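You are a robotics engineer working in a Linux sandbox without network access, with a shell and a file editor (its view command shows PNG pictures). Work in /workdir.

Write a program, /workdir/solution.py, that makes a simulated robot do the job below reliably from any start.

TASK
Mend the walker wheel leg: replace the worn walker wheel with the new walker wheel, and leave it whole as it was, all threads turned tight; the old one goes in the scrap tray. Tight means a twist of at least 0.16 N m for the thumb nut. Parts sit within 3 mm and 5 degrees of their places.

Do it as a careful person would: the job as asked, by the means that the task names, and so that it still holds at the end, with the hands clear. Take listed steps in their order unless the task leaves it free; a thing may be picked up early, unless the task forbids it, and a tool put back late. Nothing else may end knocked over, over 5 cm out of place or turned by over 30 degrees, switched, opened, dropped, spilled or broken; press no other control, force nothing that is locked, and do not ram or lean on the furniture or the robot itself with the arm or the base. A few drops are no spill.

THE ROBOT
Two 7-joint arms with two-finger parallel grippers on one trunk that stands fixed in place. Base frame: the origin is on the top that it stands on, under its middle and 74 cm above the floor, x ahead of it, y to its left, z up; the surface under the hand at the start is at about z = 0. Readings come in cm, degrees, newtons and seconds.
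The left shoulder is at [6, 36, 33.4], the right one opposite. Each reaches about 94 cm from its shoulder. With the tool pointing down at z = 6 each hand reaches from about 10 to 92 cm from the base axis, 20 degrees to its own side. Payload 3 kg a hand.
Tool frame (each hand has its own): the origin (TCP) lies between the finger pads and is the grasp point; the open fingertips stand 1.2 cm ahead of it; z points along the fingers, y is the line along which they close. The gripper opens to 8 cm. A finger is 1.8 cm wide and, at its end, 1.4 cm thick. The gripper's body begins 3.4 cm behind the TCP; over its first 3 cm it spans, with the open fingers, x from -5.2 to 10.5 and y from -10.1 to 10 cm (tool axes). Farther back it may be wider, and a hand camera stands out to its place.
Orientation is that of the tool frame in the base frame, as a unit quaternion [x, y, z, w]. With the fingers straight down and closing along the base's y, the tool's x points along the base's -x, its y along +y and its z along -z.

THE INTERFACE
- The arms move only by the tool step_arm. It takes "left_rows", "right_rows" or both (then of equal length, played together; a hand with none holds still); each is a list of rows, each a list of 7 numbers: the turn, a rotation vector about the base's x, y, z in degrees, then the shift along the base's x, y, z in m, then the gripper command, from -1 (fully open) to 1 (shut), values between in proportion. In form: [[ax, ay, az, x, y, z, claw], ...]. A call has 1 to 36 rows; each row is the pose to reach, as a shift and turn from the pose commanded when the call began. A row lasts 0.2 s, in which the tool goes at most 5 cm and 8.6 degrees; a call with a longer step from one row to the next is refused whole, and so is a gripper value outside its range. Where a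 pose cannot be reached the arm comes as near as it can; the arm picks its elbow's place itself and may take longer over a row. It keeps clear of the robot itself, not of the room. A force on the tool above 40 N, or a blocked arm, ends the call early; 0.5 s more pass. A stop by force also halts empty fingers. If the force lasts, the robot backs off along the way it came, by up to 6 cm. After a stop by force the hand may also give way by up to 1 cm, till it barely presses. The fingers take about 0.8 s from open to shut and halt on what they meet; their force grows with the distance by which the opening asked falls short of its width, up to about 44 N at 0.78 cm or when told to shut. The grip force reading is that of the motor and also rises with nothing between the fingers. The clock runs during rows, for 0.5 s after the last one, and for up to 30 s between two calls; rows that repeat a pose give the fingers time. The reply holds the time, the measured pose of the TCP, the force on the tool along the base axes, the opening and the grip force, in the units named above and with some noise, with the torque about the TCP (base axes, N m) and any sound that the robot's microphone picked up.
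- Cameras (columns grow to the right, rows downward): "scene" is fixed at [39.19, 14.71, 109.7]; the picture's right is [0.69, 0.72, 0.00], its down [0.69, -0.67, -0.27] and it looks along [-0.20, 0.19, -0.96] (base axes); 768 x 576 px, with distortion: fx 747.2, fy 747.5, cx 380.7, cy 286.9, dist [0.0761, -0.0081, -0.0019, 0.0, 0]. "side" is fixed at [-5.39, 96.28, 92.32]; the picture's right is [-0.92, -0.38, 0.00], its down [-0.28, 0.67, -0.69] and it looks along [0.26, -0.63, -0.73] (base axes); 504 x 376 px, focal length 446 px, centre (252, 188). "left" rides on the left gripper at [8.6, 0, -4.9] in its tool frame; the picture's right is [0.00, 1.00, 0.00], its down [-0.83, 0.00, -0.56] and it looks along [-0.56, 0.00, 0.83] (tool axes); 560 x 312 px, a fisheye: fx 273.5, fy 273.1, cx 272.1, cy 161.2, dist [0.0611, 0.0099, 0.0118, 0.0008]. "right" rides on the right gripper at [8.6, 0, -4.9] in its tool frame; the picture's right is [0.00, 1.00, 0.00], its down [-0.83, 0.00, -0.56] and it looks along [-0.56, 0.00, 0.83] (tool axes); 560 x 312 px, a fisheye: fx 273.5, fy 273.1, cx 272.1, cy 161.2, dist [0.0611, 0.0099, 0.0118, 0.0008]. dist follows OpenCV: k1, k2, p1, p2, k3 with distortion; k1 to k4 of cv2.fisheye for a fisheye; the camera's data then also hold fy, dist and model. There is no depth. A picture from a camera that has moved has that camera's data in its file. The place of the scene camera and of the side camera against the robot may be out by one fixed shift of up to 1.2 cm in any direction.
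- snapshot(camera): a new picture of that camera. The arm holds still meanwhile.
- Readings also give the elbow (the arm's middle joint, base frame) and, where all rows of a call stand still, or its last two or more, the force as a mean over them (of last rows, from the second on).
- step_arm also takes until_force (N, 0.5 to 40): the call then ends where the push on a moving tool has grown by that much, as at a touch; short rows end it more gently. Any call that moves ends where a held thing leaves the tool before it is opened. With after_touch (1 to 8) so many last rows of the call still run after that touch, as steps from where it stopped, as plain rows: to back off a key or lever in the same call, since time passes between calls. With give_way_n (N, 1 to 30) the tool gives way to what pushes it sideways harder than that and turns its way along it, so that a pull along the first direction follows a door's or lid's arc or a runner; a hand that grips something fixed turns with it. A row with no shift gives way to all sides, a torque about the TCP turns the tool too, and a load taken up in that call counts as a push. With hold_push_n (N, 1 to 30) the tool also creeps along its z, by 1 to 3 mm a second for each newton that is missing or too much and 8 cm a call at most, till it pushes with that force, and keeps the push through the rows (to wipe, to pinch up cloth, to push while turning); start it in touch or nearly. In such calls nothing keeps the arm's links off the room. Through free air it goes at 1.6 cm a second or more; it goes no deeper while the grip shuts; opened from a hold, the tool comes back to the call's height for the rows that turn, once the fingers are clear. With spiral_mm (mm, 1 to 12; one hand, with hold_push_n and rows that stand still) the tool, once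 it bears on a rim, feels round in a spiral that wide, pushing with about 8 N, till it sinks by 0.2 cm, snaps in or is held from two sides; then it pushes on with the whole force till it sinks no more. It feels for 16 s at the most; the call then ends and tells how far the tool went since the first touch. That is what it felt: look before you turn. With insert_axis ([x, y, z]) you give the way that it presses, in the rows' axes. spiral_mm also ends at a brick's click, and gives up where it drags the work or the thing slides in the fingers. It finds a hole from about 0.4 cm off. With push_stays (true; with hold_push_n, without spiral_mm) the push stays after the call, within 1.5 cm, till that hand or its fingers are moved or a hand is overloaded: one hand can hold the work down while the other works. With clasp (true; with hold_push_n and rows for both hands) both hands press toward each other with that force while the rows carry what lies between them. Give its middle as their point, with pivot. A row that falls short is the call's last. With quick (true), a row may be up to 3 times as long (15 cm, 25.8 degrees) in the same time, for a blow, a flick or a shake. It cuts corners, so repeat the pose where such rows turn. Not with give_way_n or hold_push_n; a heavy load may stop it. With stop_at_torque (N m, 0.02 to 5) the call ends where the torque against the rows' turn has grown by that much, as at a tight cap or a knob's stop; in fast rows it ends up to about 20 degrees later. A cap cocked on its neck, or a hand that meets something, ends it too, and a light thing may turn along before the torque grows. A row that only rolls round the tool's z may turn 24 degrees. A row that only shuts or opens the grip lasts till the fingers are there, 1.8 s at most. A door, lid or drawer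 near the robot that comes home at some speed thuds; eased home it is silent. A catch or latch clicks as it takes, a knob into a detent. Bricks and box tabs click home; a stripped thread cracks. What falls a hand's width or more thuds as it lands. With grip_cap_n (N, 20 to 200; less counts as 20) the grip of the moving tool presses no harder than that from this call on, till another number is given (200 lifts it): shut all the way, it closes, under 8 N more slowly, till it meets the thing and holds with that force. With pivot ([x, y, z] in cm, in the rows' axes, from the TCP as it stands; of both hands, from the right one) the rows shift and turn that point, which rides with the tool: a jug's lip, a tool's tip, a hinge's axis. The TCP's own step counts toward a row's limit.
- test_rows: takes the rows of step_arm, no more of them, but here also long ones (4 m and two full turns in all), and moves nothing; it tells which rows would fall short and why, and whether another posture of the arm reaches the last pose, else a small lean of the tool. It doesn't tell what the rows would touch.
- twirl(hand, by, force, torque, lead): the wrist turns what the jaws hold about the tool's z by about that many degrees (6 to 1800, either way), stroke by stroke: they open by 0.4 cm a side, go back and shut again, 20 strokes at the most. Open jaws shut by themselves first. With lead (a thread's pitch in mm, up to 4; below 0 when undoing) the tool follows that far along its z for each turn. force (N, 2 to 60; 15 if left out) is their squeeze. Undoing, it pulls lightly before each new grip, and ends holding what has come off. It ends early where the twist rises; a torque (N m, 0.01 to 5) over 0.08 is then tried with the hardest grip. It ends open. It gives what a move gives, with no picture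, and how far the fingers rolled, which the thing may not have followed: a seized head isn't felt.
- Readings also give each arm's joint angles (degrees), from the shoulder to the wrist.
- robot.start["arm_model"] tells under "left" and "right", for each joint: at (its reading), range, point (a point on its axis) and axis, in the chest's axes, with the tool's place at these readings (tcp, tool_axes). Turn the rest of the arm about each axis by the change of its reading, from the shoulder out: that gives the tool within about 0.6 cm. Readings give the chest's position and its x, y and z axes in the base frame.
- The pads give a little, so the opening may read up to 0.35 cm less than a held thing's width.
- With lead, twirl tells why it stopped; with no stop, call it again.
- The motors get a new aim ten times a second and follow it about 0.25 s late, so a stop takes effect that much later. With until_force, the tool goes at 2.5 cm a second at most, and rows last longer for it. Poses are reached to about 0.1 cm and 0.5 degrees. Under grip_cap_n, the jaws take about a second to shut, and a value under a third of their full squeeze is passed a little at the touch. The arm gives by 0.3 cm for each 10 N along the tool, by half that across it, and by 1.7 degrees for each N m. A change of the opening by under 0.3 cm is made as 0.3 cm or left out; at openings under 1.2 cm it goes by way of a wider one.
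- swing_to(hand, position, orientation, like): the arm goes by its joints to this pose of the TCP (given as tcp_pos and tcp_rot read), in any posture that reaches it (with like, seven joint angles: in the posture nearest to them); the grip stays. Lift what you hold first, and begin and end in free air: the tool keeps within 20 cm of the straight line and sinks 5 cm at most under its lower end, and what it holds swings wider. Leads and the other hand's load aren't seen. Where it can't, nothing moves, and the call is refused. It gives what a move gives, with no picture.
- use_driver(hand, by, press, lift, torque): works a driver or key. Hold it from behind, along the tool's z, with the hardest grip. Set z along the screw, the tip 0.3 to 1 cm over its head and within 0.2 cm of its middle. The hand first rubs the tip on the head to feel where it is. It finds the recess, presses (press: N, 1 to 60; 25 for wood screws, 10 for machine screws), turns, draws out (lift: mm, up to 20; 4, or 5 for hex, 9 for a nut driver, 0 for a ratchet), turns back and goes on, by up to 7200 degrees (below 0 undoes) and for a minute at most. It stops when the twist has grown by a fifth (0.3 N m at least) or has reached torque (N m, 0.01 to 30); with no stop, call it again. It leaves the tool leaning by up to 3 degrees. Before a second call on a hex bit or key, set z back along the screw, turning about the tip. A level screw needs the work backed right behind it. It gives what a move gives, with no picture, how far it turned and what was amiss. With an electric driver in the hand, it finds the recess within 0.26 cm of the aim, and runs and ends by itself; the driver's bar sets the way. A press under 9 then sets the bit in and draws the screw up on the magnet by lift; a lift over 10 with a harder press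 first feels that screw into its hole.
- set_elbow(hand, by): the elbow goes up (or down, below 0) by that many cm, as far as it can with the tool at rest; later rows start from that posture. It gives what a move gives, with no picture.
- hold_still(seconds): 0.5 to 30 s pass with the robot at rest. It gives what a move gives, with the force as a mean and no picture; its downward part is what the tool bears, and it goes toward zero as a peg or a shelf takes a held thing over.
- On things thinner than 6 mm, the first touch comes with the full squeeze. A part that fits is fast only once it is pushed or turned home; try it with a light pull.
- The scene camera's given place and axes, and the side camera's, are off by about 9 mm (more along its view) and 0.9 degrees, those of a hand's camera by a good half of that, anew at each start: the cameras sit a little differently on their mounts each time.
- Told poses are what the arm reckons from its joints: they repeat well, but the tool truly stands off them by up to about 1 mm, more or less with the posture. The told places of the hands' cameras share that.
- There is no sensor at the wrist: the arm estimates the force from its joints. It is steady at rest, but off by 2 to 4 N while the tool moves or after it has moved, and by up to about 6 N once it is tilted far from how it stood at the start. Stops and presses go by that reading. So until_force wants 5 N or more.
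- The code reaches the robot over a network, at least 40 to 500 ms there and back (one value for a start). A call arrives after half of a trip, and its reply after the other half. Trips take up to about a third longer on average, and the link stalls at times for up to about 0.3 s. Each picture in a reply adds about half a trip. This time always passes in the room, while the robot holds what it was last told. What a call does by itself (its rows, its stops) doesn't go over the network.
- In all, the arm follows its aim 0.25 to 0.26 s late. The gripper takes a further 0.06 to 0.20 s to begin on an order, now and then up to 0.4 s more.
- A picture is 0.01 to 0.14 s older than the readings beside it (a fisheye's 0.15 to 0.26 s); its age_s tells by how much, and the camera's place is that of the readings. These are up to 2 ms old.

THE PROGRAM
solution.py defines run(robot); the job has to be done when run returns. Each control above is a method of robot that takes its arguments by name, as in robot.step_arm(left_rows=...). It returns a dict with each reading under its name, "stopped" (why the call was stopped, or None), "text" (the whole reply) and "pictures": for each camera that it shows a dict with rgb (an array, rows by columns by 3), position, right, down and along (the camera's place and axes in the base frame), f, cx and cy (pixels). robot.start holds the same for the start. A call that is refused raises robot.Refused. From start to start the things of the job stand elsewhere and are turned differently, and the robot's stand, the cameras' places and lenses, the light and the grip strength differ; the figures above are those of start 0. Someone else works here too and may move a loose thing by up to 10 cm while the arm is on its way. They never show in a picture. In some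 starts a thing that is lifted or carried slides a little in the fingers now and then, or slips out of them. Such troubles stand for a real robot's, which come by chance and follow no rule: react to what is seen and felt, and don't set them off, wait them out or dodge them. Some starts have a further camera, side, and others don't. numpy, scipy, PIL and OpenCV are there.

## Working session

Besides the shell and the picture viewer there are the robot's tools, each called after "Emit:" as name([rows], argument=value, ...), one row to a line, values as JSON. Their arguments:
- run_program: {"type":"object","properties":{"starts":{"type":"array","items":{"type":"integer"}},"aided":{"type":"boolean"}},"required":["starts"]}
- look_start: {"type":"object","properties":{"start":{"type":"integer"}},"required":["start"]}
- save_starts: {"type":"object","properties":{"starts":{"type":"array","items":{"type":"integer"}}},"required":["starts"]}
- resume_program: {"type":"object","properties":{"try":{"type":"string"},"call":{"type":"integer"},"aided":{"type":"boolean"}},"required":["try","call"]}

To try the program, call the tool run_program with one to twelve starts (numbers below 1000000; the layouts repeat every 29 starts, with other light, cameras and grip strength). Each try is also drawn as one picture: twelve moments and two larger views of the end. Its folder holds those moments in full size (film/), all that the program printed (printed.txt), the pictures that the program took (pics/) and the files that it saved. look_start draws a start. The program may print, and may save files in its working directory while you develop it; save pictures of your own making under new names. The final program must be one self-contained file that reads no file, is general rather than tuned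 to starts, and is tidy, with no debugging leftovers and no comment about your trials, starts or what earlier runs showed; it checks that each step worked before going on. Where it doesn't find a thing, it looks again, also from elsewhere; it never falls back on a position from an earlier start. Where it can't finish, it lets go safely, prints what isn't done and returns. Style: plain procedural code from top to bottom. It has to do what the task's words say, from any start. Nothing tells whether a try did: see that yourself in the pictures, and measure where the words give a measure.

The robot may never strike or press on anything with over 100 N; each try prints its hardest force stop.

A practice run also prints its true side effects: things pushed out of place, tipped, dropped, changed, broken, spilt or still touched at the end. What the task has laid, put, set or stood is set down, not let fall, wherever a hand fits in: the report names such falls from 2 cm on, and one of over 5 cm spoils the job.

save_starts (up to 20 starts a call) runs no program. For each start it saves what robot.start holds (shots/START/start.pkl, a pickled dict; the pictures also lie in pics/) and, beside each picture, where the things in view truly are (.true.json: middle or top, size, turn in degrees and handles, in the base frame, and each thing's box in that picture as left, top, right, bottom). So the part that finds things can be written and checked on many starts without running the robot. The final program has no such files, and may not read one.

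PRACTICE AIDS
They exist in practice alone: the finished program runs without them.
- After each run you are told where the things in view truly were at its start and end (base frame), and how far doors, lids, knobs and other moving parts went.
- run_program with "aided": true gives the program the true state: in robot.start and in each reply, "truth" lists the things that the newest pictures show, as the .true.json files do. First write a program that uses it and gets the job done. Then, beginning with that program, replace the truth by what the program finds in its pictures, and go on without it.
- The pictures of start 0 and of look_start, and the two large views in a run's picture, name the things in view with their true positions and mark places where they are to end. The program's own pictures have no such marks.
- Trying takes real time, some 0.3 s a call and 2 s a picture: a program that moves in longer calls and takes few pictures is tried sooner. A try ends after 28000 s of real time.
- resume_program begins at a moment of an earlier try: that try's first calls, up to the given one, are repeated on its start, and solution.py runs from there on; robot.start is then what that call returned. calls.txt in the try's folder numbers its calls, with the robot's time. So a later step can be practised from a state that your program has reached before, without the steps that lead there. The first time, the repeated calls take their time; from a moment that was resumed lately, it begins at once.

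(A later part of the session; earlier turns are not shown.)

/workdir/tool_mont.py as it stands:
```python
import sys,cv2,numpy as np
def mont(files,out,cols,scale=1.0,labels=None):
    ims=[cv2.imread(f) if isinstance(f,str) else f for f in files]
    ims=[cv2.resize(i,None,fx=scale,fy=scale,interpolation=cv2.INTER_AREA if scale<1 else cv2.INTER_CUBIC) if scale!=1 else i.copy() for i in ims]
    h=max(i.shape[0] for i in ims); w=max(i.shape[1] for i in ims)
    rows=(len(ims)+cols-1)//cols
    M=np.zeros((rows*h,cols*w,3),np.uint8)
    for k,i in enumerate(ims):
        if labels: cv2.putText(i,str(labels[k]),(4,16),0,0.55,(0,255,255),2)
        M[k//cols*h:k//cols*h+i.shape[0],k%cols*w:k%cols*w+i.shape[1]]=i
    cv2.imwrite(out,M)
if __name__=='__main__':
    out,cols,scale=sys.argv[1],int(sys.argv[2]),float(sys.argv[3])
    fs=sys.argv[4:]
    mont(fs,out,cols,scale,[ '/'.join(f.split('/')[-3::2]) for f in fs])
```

View /workdir/v/m1.png

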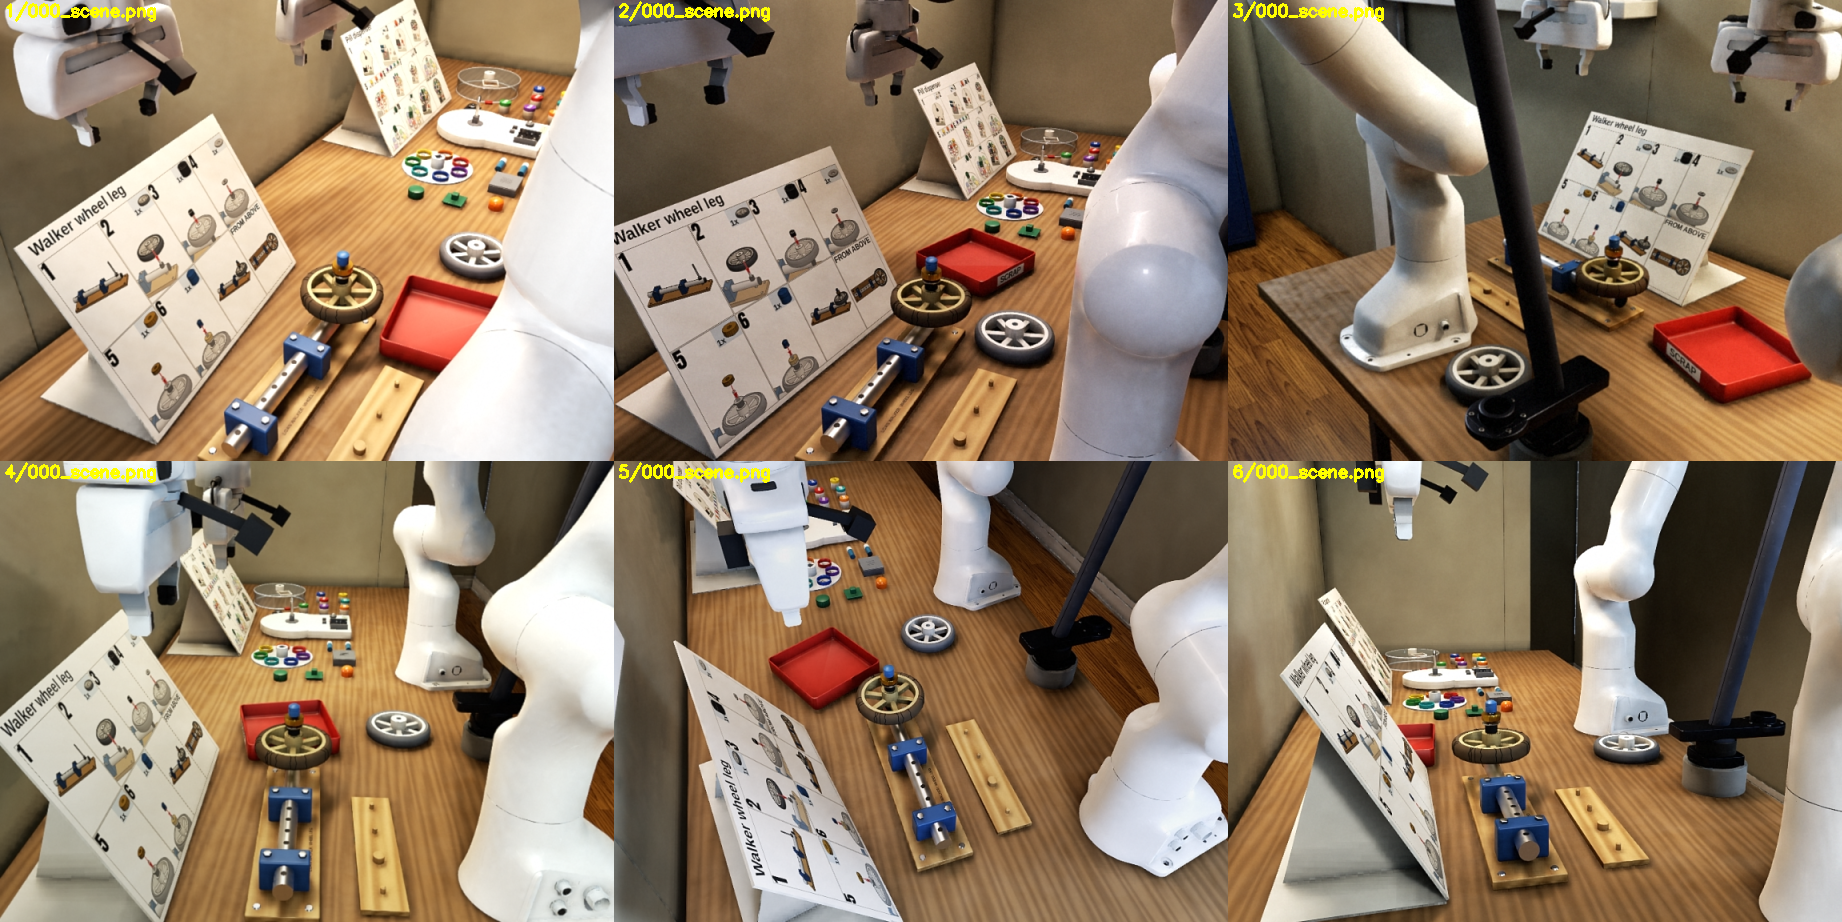

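View /workdir/v/m2.png

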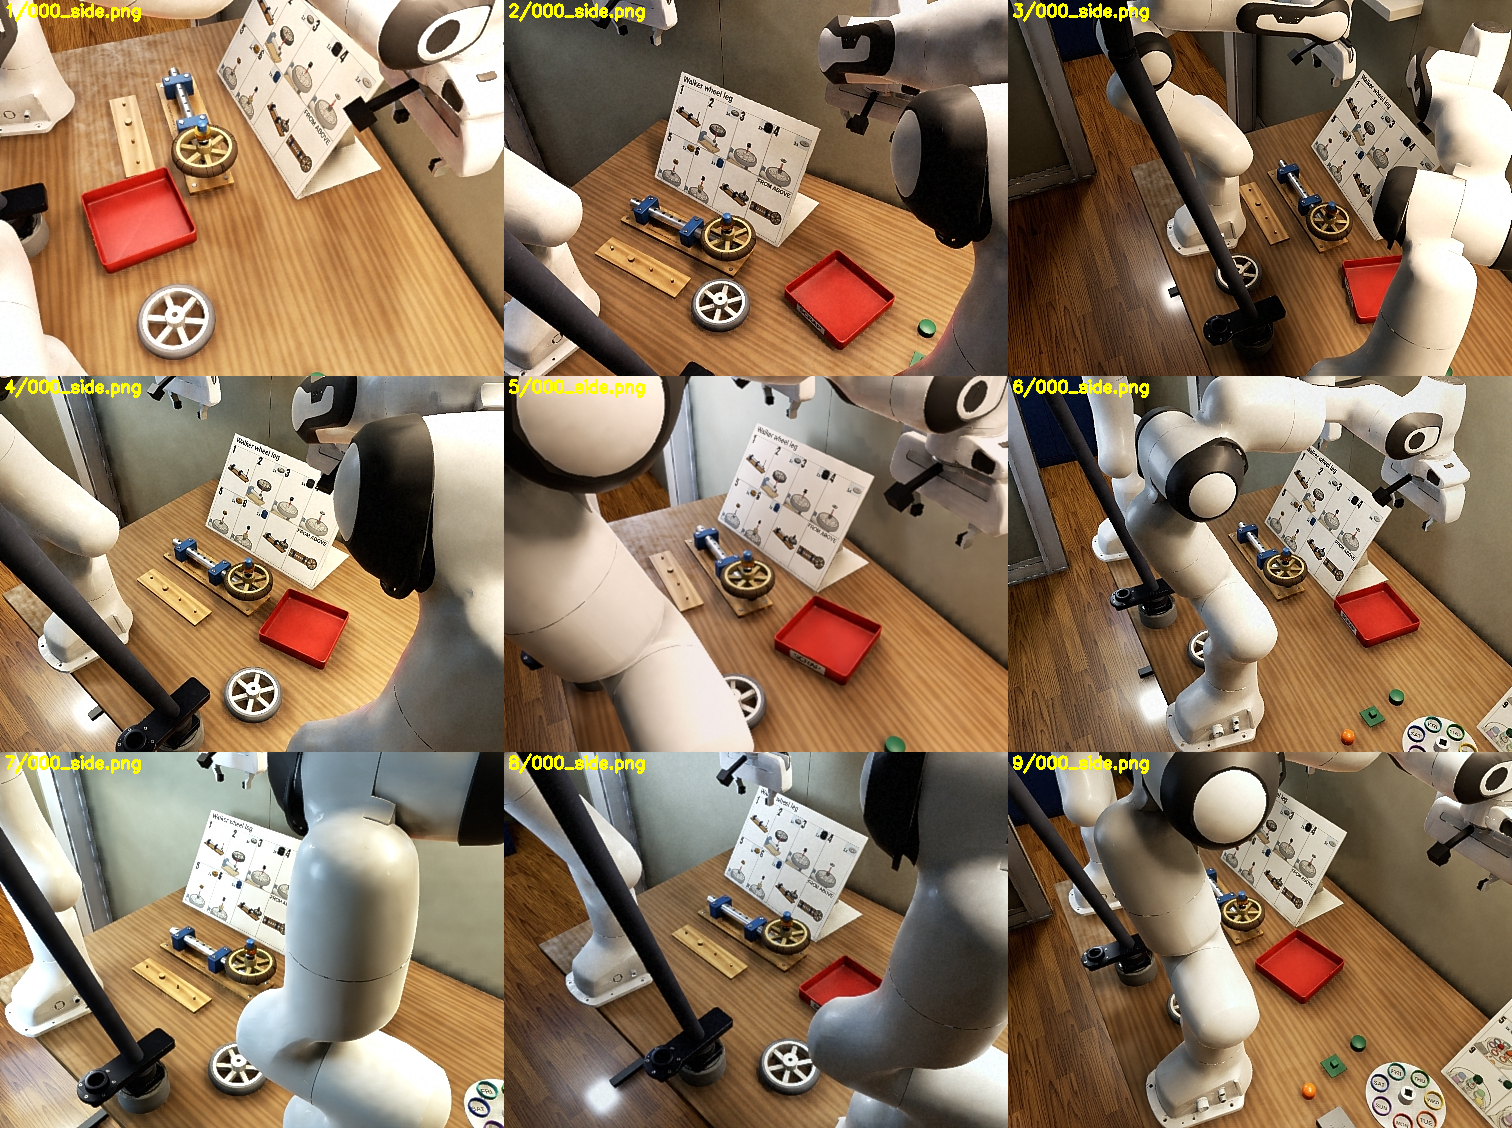

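View /workdir/v/m3.png

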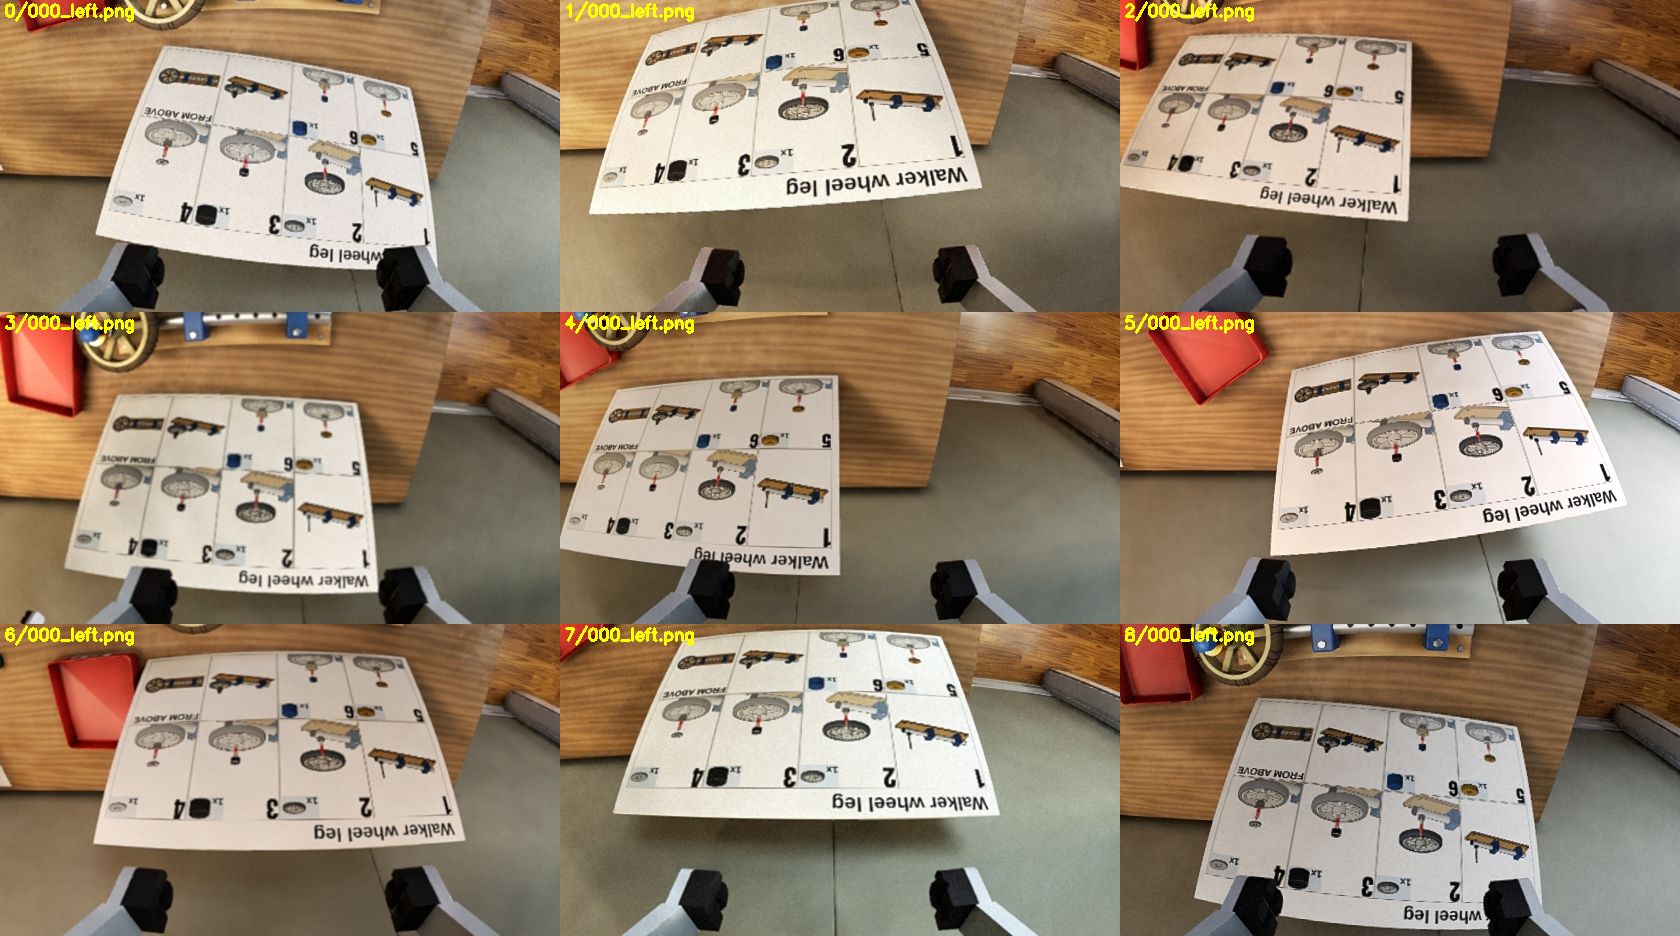

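```bash
cd /workdir; cat > solution.py <<'E'
import numpy as np, time
from scipy.spatial.transform import Rotation as Rot
def pose(r,h): return np.array(r[h+'_tcp_pos']), Rot.from_quat(r[h+'_tcp_rot'])
DOWN=Rot.from_quat([0,1,0,0])
def run(robot):
    st={'r':robot.start}
    def go(h,p,R,claw=-1):
        p0,R0=pose(st['r'],h)
        d=np.array(p)-p0; rv=(R*R0.inv()).as_rotvec(degrees=True)
        n=int(max(1,np.ceil(max(np.linalg.norm(d)/4,np.linalg.norm(rv)/8))))
        rows=[[*(rv*(i/n)),*(d*(i/n)/100),claw] for i in range(1,n+1)]
        rows=[[float(x) for x in r] for r in rows]
        t=time.time()
        st['r']=robot.step_arm(**{h+'_rows':rows})
        print('go',p,'t',time.time()-t,list(st['r'].get('pictures',{})))
        print(st['r']['text'])
    def snap(c):
        t=time.time()
        r=robot.snapshot(camera=c)
        print('snap',time.time()-t,list(r.keys()),r['text'])
    def Y(a,t=0): return Rot.from_euler('z',a,degrees=True)*Rot.from_euler('y',t,degrees=True)*DOWN
    print([m for m in dir(robot) if not m.startswith('_')])
    go('right',[45,-25,36],DOWN)
    go('left',[36,19,35],DOWN); snap('left')
    go('left',[31,19,22],DOWN); snap('left')
    go('left',[31,19,17],DOWN); snap('left')
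    go('left',[31,19,25],DOWN)
    go('left',[26,19,22],Y(0,-35)); 
    go('left',[27,19,14],Y(0,-35)); snap('left')
    go('left',[26,25,22],DOWN)
    go('left',[22,33,14],Y(-60)); snap('left')
    go('left',[20,35,8],Y(0)); snap('left')
    go('left',[20,35,20],Y(0)); snap('left')
E
```

```text
(no output)
```

Emit:
run_program(starts=[3], aided=true)

```text
start 3: the program ran to its end; ended at 15 s after 18 calls; force stops 0; side effects: none; picture: runs/003_start3/film.png
truly, at the start (base frame, cm): new walker wheel middle [3.6, 17.5, 1.7], turned 146.0 degrees; spacer bush middle [31.0, 19.0, 10.5], turned -90.0 degrees; axle washer middle [31.0, 19.0, 11.3], turned -90.0 degrees; thumb nut middle [31.0, 19.0, 12.2], turned -90.0 degrees; axle cap middle [31.0, 19.0, 14.1], turned -90.0 degrees; worn walker wheel middle [31.0, 19.0, 8.1], turned -90.0 degrees; scrap top [35.1, -1.8, 0.4], turned -107.0 degrees; wheel leaflet middle [53.5, 33.1, 13.3], turned -93.0 degrees; tablet stand middle [73.1, 56.7, 54.5], turned 85.0 degrees; scrap tray middle [35.1, -1.8, 1.8], turned -107.0 degrees; peg board middle [18.5, 35.0, 0.9], turned -90.0 degrees
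truly, at the end (base frame, cm): new walker wheel middle [3.6, 17.5, 1.7], turned 146.0 degrees; spacer bush middle [31.0, 19.0, 10.5], turned -90.0 degrees; axle washer middle [31.0, 19.0, 11.3], turned -90.0 degrees; thumb nut middle [31.0, 19.0, 12.2], turned -90.0 degrees; axle cap middle [31.0, 19.0, 14.1], turned -90.0 degrees; worn walker wheel middle [31.0, 19.0, 8.1], turned -90.0 degrees; scrap top [35.1, -1.8, 0.4], turned -107.0 degrees; peg board middle [18.5, 35.0, 0.9], turned -90.0 degrees; wheel leaflet middle [53.5, 33.1, 13.3], turned -93.0 degrees; scrap tray middle [35.1, -1.8, 1.8], turned -107.0 degrees; knurled knob middle [36.0, -26.0, 1.0], turned -90.0 degrees; window lid middle [28.0, -27.5, 1.2], turned -90.0 degrees; cup wheel middle [36.5, -40.5, 1.5], turned -50.0 degrees; alarm lens middle [20.0, -29.5, 1.2], turned -90.0 degrees; battery hatch middle [20.5, -38.5, 1.1], turned -90.0 degrees
3, 0.04, 0.06]
right_gripper_width: 7.99
right_grip_force: 0.0
right_joint angles: [25.6, -26.6, -8.9, 141.2, -4.4, 65.3, 19.5]
right_elbow: [0.4, -40.11, 65.29]
left joints allow a turn about the tool's z of: [200.0, -120.0]
chest position: [0.01, -0.01, 33.38]
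chest axes: [[1.0, 0.0, 0.0], [0.0, 1.0, 0.0], [0.0, 0.0, 1.0]]
snap 1.4656367301940918 ['stopped', 'text', 'taken', 'truth', 'pictures'] taken
go [20, 35, 8] t 0.8029797077178955 []
clock: 13.7
left_tcp_pos: [28.52, 20.04, 23.01]
left_tcp_rot: [0.006, 0.994, 0.003, 0.112]
left_contact_force: [-0.6, -0.4, 1.7]
left_wrist_torque: [-0.15, -0.24, 0.11]
left_gripper_width: 7.99
left_grip_force: 0.0
left_joint angles: [-15.1, -98.8, 69.9, 173.9, 72.7, 88.1, -9.8]
left_elbow: [-22.6, 20.29, 31.4]
left hand out of reach, approached as far as the arm can: row 1 (row 1: joint 2, 4 at its end (1 is at the shoulder); short by 3.7 cm and 2.0 degrees)
right_tcp_pos: [44.98, -24.98, 35.97]
right_tcp_rot: [0.0, 1.0, 0.0, 0.0]
right_contact_force: [-0.7, 0.0, -0.4]
right_wrist_torque: [0.04, 0.03, 0.06]
right_gripper_width: 7.99
right_grip_force: 0.1
right_joint angles: [25.6, -26.6, -8.9, 141.2, -4.4, 65.3, 19.5]
right_elbow: [0.4, -40.11, 65.29]
left joints allow a turn about the tool's z of: [200.0, -120.0]
chest position: [0.01, -0.01, 33.38]
chest axes: [[1.0, 0.0, 0.0], [0.0, 1.0, 0.0], [0.0, 0.0, 1.0]]
snap 1.352236032485962 ['stopped', 'text', 'taken', 'truth', 'pictures'] taken
go [20, 35, 20] t 0.8083062171936035 []
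clock: 14.6
left_tcp_pos: [28.41, 20.11, 23.0]
left_tcp_rot: [0.007, 0.994, 0.006, 0.109]
left_contact_force: [-0.8, -0.6, 1.6]
left_wrist_torque: [0.07, -0.2, -0.02]
left_gripper_width: 7.99
left_grip_force: 0.1
left_joint angles: [-15.3, -98.6, 69.7, 173.7, 72.1, 88.4, -9.9]
left_elbow: [-22.5, 20.21, 31.51]
left hand out of reach, approached as far as the arm can: row 1 (row 1: joint 2, 4 at its end (1 is at the shoulder); short by 3.3 cm and 2.0 degrees)
right_tcp_pos: [44.98, -24.98, 35.97]
right_tcp_rot: [0.0, 1.0, 0.0, 0.0]
right_contact_force: [-0.7, 0.0, -0.4]
right_wrist_torque: [0.04, 0.04, 0.06]
right_gripper_width: 7.99
right_grip_force: 0.1
right_joint angles: [25.6, -26.6, -8.9, 141.2, -4.4, 65.3, 19.5]
right_elbow: [0.4, -40.11, 65.29]
left joints allow a turn about the tool's z of: [200.0, -120.0]
chest position: [0.01, -0.01, 33.38]
chest axes: [[1.0, 0.0, 0.0], [0.0, 1.0, 0.0], [0.0, 0.0, 1.0]]
snap 1.3343100547790527 ['stopped', 'text', 'taken', 'truth', 'pictures'] taken
```

```bash
cd /workdir; ls runs/003_start3 runs/003_start3/*/; cat runs/003_start3/calls.txt | cut -c1-200; grep -E "^go|left_tcp_pos|reach|left_joint|^\[" runs/003_start3/printed.txt; python3 tool_mont.py v/m1.png 2 1.5 $(ls runs/003_start3/pics/*left.png | head -5 | tail -4)
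```

```text
runs/003_start3:
calls.txt
film
film.png
pics
printed.txt
solution.py

runs/003_start3/film/:
00_0s.png
01_0s.png
02_6s.png
03_6s.png
04_6s.png
05_6s.png
06_12s.png
07_12s.png
08_12s.png
09_12s.png
10_15s.png
11_15s.png

runs/003_start3/pics/:
000_left.json
000_left.png
000_right.json
000_right.png
000_scene.json
000_scene.png
000_side.json
000_side.png
003_left.json
003_left.png
006_left.json
006_left.png
008_left.json
008_left.png
012_left.json
012_left.png
016_left.json
016_left.png
018_left.json
018_left.png
020_left.json
020_left.png
1 2.8 s step_arm
2 4.6 s step_arm
3 4.7 s snapshot
4 6.2 s step_arm
5 6.3 s snapshot
6 7.3 s step_arm
7 7.5 s snapshot
8 8.5 s step_arm
9 10.0 s step_arm
10 10.8 s step_arm
11 11.0 s snapshot
12 11.8 s step_arm
13 12.7 s step_arm
14 12.8 s snapshot
15 13.7 s step_arm
16 13.8 s snapshot
17 14.6 s step_arm
18 14.8 s snapshot
['Refused', 'start']
go [45, -25, 36] t 2.5681233406066895 []
left_tcp_pos: [38.59, 40.58, 39.74]
left_joint angles: [-6.0, -42.2, -1.6, 147.1, -1.2, 75.1, -6.8]
go [36, 19, 35] t 1.6297187805175781 []
left_tcp_pos: [35.94, 18.99, 34.95]
left_joint angles: [6.7, -40.3, 20.3, 150.9, 13.7, 68.2, 17.4]
go [31, 19, 22] t 1.2163081169128418 []
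left_tcp_pos: [31.06, 19.03, 22.05]
left_joint angles: [12.7, -38.2, 25.7, 169.6, 21.2, 47.8, 18.9]
go [31, 19, 17] t 1.0124664306640625 []
left_tcp_pos: [30.93, 19.05, 17.01]
left_joint angles: [12.6, -28.3, 28.0, 172.4, 23.0, 35.1, 18.2]
go [31, 19, 25] t 1.052541732788086 []
left_tcp_pos: [31.04, 18.95, 24.97]
left_joint angles: [11.9, -42.6, 25.1, 167.2, 20.6, 54.4, 18.7]
go [26, 19, 22] t 1.372962474822998 []
left_tcp_pos: [28.84, 19.0, 23.68]
left_joint angles: [-11.1, -94.1, 68.9, 173.9, 70.9, 80.4, -5.6]
left hand out of reach, approached as far as the arm can: row 3 (row 3: joint 4 at its end (1 is at the shoulder); short by 0.9 cm and 5.0 degrees)
go [27, 19, 14] t 0.8543968200683594 []
left_tcp_pos: [28.77, 18.89, 23.39]
left_joint angles: [-12.3, -98.8, 71.2, 173.7, 73.6, 84.7, -6.4]
left hand out of reach, approached as far as the arm can: row 1 (row 1: joint 2, 4 at its end (1 is at the shoulder); short by 3.1 cm and 6.0 degrees)
go [26, 25, 22] t 0.8322865962982178 []
left_tcp_pos: [28.47, 19.78, 23.21]
left_joint angles: [-14.4, -98.7, 69.7, 173.8, 72.5, 87.5, -8.1]
left hand out of reach, approached as far as the arm can: row 1 (row 1: joint 2, 4 at its end (1 is at the shoulder); short by 1.3 cm and 3.0 degrees)
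go [22, 33, 14] t 1.541602373123169 []
left_tcp_pos: [28.47, 19.91, 23.19]
left_joint angles: [-14.8, -98.3, 69.4, 173.7, 72.0, 87.6, -9.5]
left hand out of reach, approached as far as the arm can: row 1 (row 1: joint 2, 4 at its end (1 is at the shoulder); short by 2.0 cm and 7.0 degrees)
go [20, 35, 8] t 0.8029797077178955 []
left_tcp_pos: [28.52, 20.04, 23.01]
left_joint angles: [-15.1, -98.8, 69.9, 173.9, 72.7, 88.1, -9.8]
left hand out of reach, approached as far as the arm can: row 1 (row 1: joint 2, 4 at its end (1 is at the shoulder); short by 3.7 cm and 2.0 degrees)
go [20, 35, 20] t 0.8083062171936035 []
left_tcp_pos: [28.41, 20.11, 23.0]
left_joint angles: [-15.3, -98.6, 69.7, 173.7, 72.1, 88.4, -9.9]
left hand out of reach, approached as far as the arm can: row 1 (row 1: joint 2, 4 at its end (1 is at the shoulder); short by 3.3 cm and 2.0 degrees)
```

View /workdir/v/m1.png

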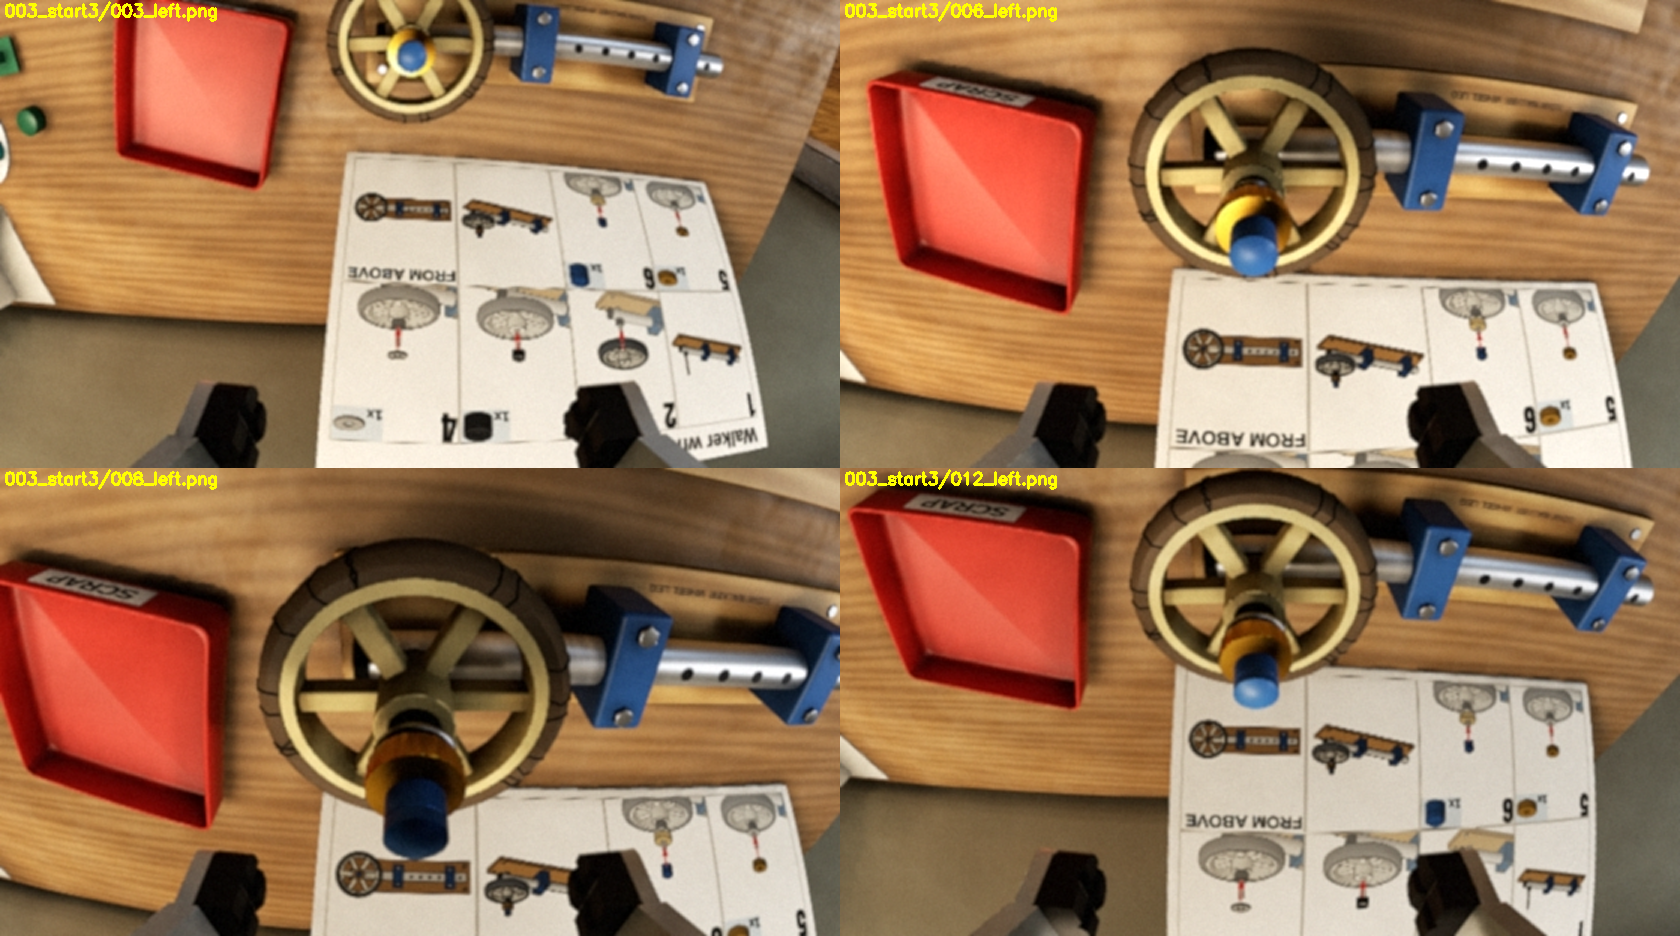

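```bash
cd /workdir; cat > devlib.py <<'E'
import numpy as np, time, pickle
from scipy.spatial.transform import Rotation as Rot
np.set_printoptions(precision=2,suppress=True,linewidth=160)
DOWN=Rot.from_quat([0,1,0,0])
def Y(a=0,t=0): return Rot.from_euler('z',a,degrees=True)*Rot.from_euler('y',t,degrees=True)*DOWN
def claw_of(w): return float(np.clip(1-w/4,-1,1))
SKIP=('clock','left_','right_','chest','left joints','right joints')
class S: pass
def init(robot):
    S.robot=robot; S.r=robot.start; S.claw={h:claw_of(S.r[h+'_gripper_width']) for h in('left','right')}; S.n=0
def pose(h): return np.array(S.r[h+'_tcp_pos']), Rot.from_quat(S.r[h+'_tcp_rot'])
def show(h,tag=''):
    r=S.r
    p,R=pose(h)
    print(tag,'t',r['clock'],p,'rot',(R*DOWN.inv()).as_euler('ZYX',degrees=True),'F',r[h+'_contact_force'],'T',r[h+'_wrist_torque'],'w',r[h+'_gripper_width'],r[h+'_grip_force'],'q',np.round(r[h+'_joint angles']).astype(int).tolist(),'stop',r['stopped'])
    for l in r['text'].split('\n'):
        if not l.startswith(SKIP): print('      |',l)
def go(h,p=None,R=None,w=None,step=4,hold=0,tag='go',d=None,**kw):
    p0,R0=pose(h)
    if w is not None: S.claw[h]=claw_of(w)
    if d is None: d=np.zeros(3) if p is None else np.array(p)-p0
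    d=np.array(d,float)
    rv=np.zeros(3) if R is None else (R*R0.inv()).as_rotvec(degrees=True)
    n=int(max(1,np.ceil(max(np.linalg.norm(d)/step,np.linalg.norm(rv)/8))))
    rows=[[*(rv*(i/n)),*(d*(i/n)/100),S.claw[h]] for i in range(1,n+1)]
    rows+=[rows[-1]]*hold
    rows=[[float(x) for x in r] for r in rows]
    S.r=S.robot.step_arm(**{h+'_rows':rows},**kw)
    show(h,tag)
def call(name,h,**kw):
    S.r=getattr(S.robot,name)(hand=h,**kw); show(h,name)
def snap(c,names=()):
    r=S.robot.snapshot(camera=c)
    print('snap',c)
    for t in r.get('truth',[]):
        if any(n in t['name'] for n in names): print('      T',t['name'],t.get('centre'),t.get('yaw'),t.get('tilt'),t.get('foot_top_z'))
    return r
E
cat > solution.py <<'E'
import sys; sys.path.insert(0,'/workdir')
from devlib import *
def run(robot):
    init(robot)
    h='right'
    go('left',[40,40,40],DOWN)
    go(h,[36,-10,33],Y(30))
    go(h,[26,16,22],Y(90)); snap(h)
    go(h,[23.5,16,6],Y(90)); snap(h)
    go(h,[23.5,18,12],Y(90,0))
    go(h,[23,19,8],Y(10,-25)); snap(h)
    go(h,[23,19,20],Y(0))
    go(h,[26,-20,20],Y(90))
    go(h,[23.4,-20,9],Y(90)); snap(h)
    go(h,w=3,hold=4); snap(h)
    go(h,w=0,hold=4); snap(h)
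    go(h,[36,-10,25],Y(0),w=4)
    go(h,[36,4,20],Y(0))
    go(h,[36,4,14.6],Y(0),step=2); snap(h,['cap'])
    go(h,w=0,hold=4); snap(h,['cap'])
    for i in range(6):
        go(h,d=[0,0,.25],hold=2)
    go(h,d=[0,0,2],hold=2); snap(h,['cap'])
    go(h,d=[0,0,2],hold=2); snap(h,['cap'])
E
```

```text
(no output)
```

Emit:
run_program(starts=[1], aided=true)

```text
start 1: the program ran to its end; ended at 43 s after 33 calls; force stops 0; side effects: ww cap is still touched; picture: runs/004_start1/film.png
truly, at the start (base frame, cm): new walker wheel middle [23.4, -24.7, 1.7], turned 158.0 degrees; spacer bush middle [36.0, 4.0, 10.5], turned -90.0 degrees; axle washer middle [36.0, 4.0, 11.3], turned -90.0 degrees; thumb nut middle [36.0, 4.0, 12.2], turned -90.0 degrees; axle cap middle [36.0, 4.0, 14.1], turned -90.0 degrees; worn walker wheel middle [36.0, 4.0, 8.1], turned -90.0 degrees; scrap top [21.2, -3.2, 0.4], turned -83.0 degrees; wheel leaflet middle [58.1, 14.7, 13.3], turned -84.0 degrees; knurled knob middle [41.0, -41.0, 1.0], turned -90.0 degrees; window lid middle [33.0, -42.5, 1.2], turned -90.0 degrees
truly, at the end (base frame, cm): new walker wheel middle [23.4, -24.7, 1.7], turned 158.0 degrees; spacer bush middle [36.0, 4.0, 10.5], turned -90.0 degrees; axle washer middle [36.0, 4.0, 11.3], turned -90.0 degrees; thumb nut middle [36.0, 4.0, 12.2], turned -90.0 degrees; axle cap middle [36.0, 4.0, 19.5], turned -90.0 degrees; worn walker wheel middle [36.0, 4.0, 8.1], turned -90.0 degrees; scrap top [21.2, -3.2, 0.4], turned -83.0 degrees; scrap tray middle [21.2, -3.2, 1.8], turned -83.0 degrees; wheel leaflet middle [58.1, 14.7, 13.3], turned -84.0 degrees; peg board middle [23.5, 20.0, 0.9], turned -90.0 degrees
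-1.1] T [0.36, -0.07, 0.04] w 3.02 0.0 q [-18, -99, 79, 174, 80, 100, -102] stop None
snap right
go t 24.6 [ 25.51 -19.89  17.31] rot [90.    0.    0.32] F [-1.5, -1.6, -1.1] T [0.36, -0.08, 0.04] w 0.0 32.8 q [-18, -99, 79, 174, 80, 100, -102] stop None
snap right
go t 27.1 [ 32.06 -13.73  22.13] rot [33.83  0.07 -0.22] F [-1.6, -1.8, -0.9] T [0.17, 0.05, -0.02] w 4.0 0.1 q [-31, -77, 72, 157, 68, 85, -43] stop None
      | right hand out of reach, approached as far as the arm can: row 8 (row 8: the arm would meet the robot's body; short by 0.7 cm and 4.0 degrees)
go t 29.2 [35.97  4.   19.98] rot [-0.23  0.11  0.11] F [-1.1, 0.1, 0.8] T [0.1, -0.07, 0.01] w 4.0 0.1 q [-43, -56, 90, 131, 63, 69, 11] stop None
go t 30.5 [36.04  4.02 14.63] rot [-0.11  0.11  0.23] F [-1.6, -1.2, -1.4] T [0.18, -0.18, 0.05] w 4.0 0.1 q [-47, -56, 98, 132, 68, 62, 10] stop None
snap right
      T axle cap [36.0, 4.0, 14.1] -90.0 0 [13.2, 15.0]
go t 32.7 [36.02  4.   14.64] rot [0.46 0.11 0.23] F [-2.0, -1.9, -1.6] T [0.13, -0.22, 0.03] w 1.71 44.7 q [-47, -56, 98, 132, 67, 62, 9] stop None
snap right
      T axle cap [36.0, 4.0, 14.1] -90.0 0 [13.2, 15.0]
go t 34.1 [36.02  4.   14.64] rot [0.46 0.11 0.23] F [-1.1, -0.7, -7.9] T [0.15, -0.24, 0.04] w 1.71 45.2 q [-47, -56, 98, 132, 67, 62, 9] stop None
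go t 35.4 [36.04  4.04 15.1 ] rot [0.46 0.11 0.23] F [-2.0, -1.5, -1.6] T [0.23, -0.11, 0.12] w 1.71 45.1 q [-46, -55, 97, 132, 67, 63, 9] stop None
      | heard: pop
go t 36.6 [36.05  4.02 15.33] rot [0.46 0.11 0.23] F [-2.2, -1.1, -1.3] T [0.19, -0.14, 0.01] w 1.71 44.8 q [-46, -55, 97, 132, 67, 63, 9] stop None
go t 37.8 [36.08  4.02 15.6 ] rot [0.46 0.11 0.23] F [-1.8, -0.9, -1.2] T [0.13, -0.33, 0.04] w 1.71 44.9 q [-46, -55, 97, 132, 66, 63, 10] stop None
go t 39.0 [36.09  4.02 15.92] rot [0.46 0.11 0.23] F [-1.6, -1.3, -1.1] T [0.18, -0.32, 0.11] w 1.71 45.4 q [-46, -55, 96, 132, 66, 63, 10] stop None
go t 40.3 [36.06  4.01 16.11] rot [0.46 0.11 0.23] F [-2.9, -1.1, -1.8] T [0.22, -0.46, 0.01] w 1.71 45.0 q [-46, -55, 96, 132, 66, 64, 10] stop None
go t 41.5 [36.    4.01 18.1 ] rot [0.46 0.11 0.23] F [-1.7, -1.5, -1.6] T [0.29, 0.0, 0.0] w 1.71 44.8 q [-44, -54, 93, 132, 63, 65, 11] stop None
snap right
      T axle cap [36.0, 4.0, 17.5] -90.0 0 [16.6, 18.4]
go t 42.9 [36.    3.98 20.08] rot [0.46 0.11 0.23] F [-1.3, -0.5, -0.9] T [0.02, 0.0, -0.02] w 1.71 45.1 q [-43, -53, 90, 131, 61, 67, 12] stop None
snap right
      T axle cap [36.0, 4.0, 19.5] -90.0 0 [18.6, 20.4]
```

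```bash
cd /workdir; head -22 runs/004_start1/printed.txt | cut -c1-190; ls runs/004_start1/pics/*right.png; python3 tool_mont.py v/m1.png 3 1.1 $(ls runs/004_start1/pics/*right.png | sed -n '2p;3p;4p;7p;8p;9p;10p;11p')
```

```text
go t 2.6 [40.12 39.97 40.07] rot [-0.11  0.11 -0.11] F [-0.3, -3.1, -0.5] T [0.5, 0.01, -0.11] w 8.01 0.0 q [2, -40, -7, 145, -4, 75, -2] stop None
go t 4.6 [35.95 -9.97 32.95] rot [29.8   0.03 -0.11] F [-1.2, -1.4, -1.0] T [0.42, -0.1, -0.03] w 8.01 0.0 q [22, -28, 18, 146, 9, 61, 4] stop None
go t 7.0 [26.02 16.03 22.02] rot [90.16 -0.08  0.08] F [-0.5, -0.1, -0.4] T [0.13, 0.08, 0.01] w 8.01 0.1 q [37, 11, 33, 124, -8, 47, -15] stop None
snap right
go t 8.8 [23.47 15.95  6.04] rot [90.16 -0.    0.16] F [-2.8, -0.5, -2.9] T [0.21, -0.12, 0.01] w 8.01 0.1 q [46, 30, 24, 126, -25, 28, -2] stop None
snap right
go t 10.0 [23.52 17.97 12.03] rot [89.84 -0.   -0.16] F [-2.1, 0.0, -0.7] T [0.1, -0.19, -0.07] w 8.01 0.1 q [44, 25, 28, 123, -19, 36, -4] stop None
go t 12.8 [23.01 19.07  8.01] rot [ 10.05 -24.83   0.26] F [-2.2, -0.9, -0.7] T [0.12, 0.07, 0.03] w 8.01 0.0 q [85, 28, -10, 124, -47, 25, 108] stop None
snap right
go t 14.5 [22.98 18.96 19.94] rot [-0.12  0.23 -0.23] F [-2.9, -0.4, -0.8] T [0.16, -0.16, -0.17] w 8.01 0.2 q [65, 14, 8, 121, -2, 45, 75] stop None
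go t 19.0 [ 26.03 -20.01  20.  ] rot [90.   -0.24 -0.08] F [-3.1, -2.2, -2.6] T [0.32, -0.19, 0.01] w 8.01 0.1 q [-11, -75, 64, 174, 63, 78, -95] stop None
go t 20.0 [ 25.52 -19.87  17.32] rot [90.16  0.08  0.24] F [-1.4, -1.8, -0.7] T [0.37, -0.05, 0.06] w 8.01 0.1 q [-18, -99, 79, 174, 80, 100, -102] stop None
      | right hand out of reach, approached as far as the arm can: row 1 (row 1: joint 2, 4 at its end (1 is at the shoulder); short by 1.0 cm and 0.0 degrees)
snap right
go t 22.4 [ 25.51 -19.9   17.31] rot [90.    0.    0.32] F [-1.5, -1.6, -1.1] T [0.36, -0.07, 0.04] w 3.02 0.0 q [-18, -99, 79, 174, 80, 100, -102] stop None
snap right
go t 24.6 [ 25.51 -19.89  17.31] rot [90.    0.    0.32] F [-1.5, -1.6, -1.1] T [0.36, -0.08, 0.04] w 0.0 32.8 q [-18, -99, 79, 174, 80, 100, -102] stop None
snap right
go t 27.1 [ 32.06 -13.73  22.13] rot [33.83  0.07 -0.22] F [-1.6, -1.8, -0.9] T [0.17, 0.05, -0.02] w 4.0 0.1 q [-31, -77, 72, 157, 68, 85, -43] stop None
      | right hand out of reach, approached as far as the arm can: row 8 (row 8: the arm would meet the robot's body; short by 0.7 cm and 4.0 degrees)
go t 29.2 [35.97  4.   19.98] rot [-0.23  0.11  0.11] F [-1.1, 0.1, 0.8] T [0.1, -0.07, 0.01] w 4.0 0.1 q [-43, -56, 90, 131, 63, 69, 11] stop None
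go t 30.5 [36.04  4.02 14.63] rot [-0.11  0.11  0.23] F [-1.6, -1.2, -1.4] T [0.18, -0.18, 0.05] w 4.0 0.1 q [-47, -56, 98, 132, 68, 62, 10] stop None
runs/004_start1/pics/000_right.png
runs/004_start1/pics/005_right.png
runs/004_start1/pics/007_right.png
runs/004_start1/pics/011_right.png
runs/004_start1/pics/016_right.png
runs/004_start1/pics/018_right.png
runs/004_start1/pics/021_right.png
runs/004_start1/pics/026_right.png
runs/004_start1/pics/028_right.png
runs/004_start1/pics/037_right.png
runs/004_start1/pics/040_right.png
```

View /workdir/v/m1.png

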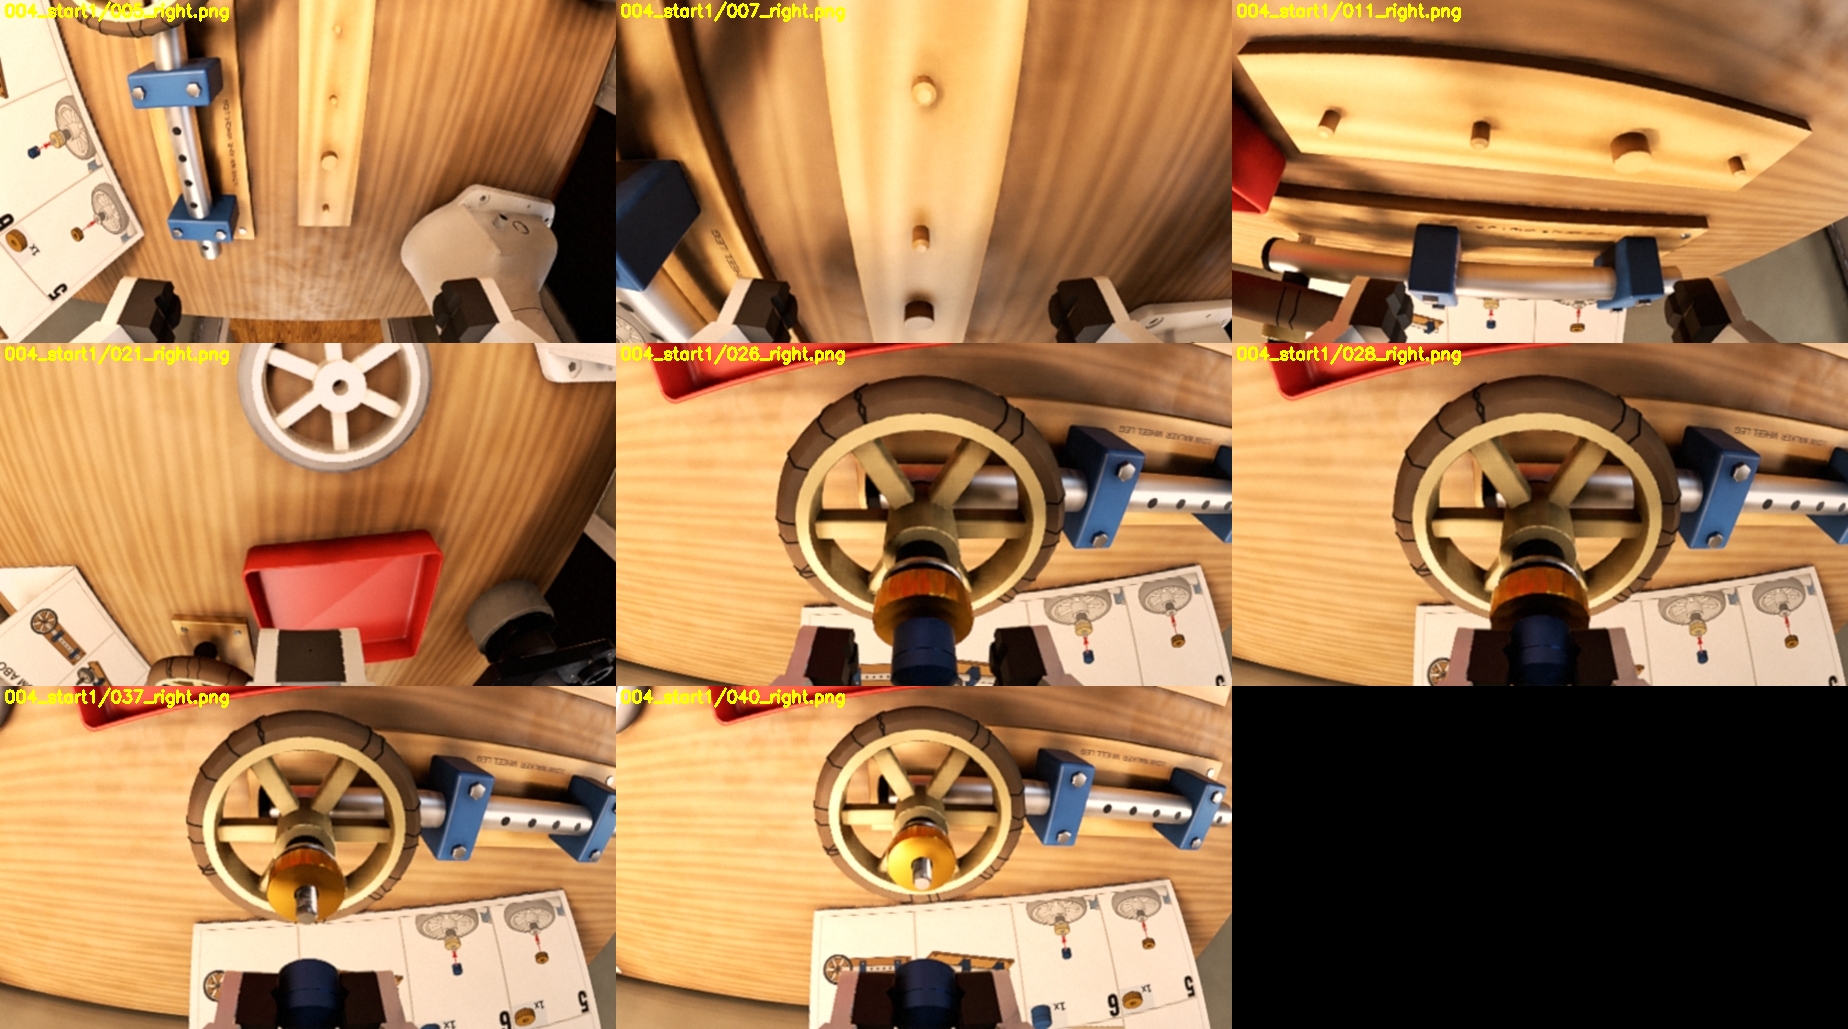

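```bash
cd /workdir; cat > solution.py <<'E'
import sys; sys.path.insert(0,'/workdir')
from devlib import *
def run(robot):
    init(robot)
    h='right'; S.claw[h]=1
    go(h,[40,-16,20],Y(0))
    go(h,[40,-16,2.2],Y(0))
    go(h,d=[0,0,-1.5],step=.15,until_force=5); snap(h,['cap'])
    go(h,w=3.5,hold=2); snap(h,['cap'])
    go(h,[40,-16,20])
    go(h,[36,4,20],Y(0),w=4.5)
    go(h,[36,4,12.8],Y(0),step=2); snap(h,['nut'])
    call('twirl',h,by=-360,force=30,lead=-1.25); snap(h,['nut'])
    call('twirl',h,by=-1800,force=30,lead=-1.25); snap(h,['nut'])
E
```

```text
(no output)
```

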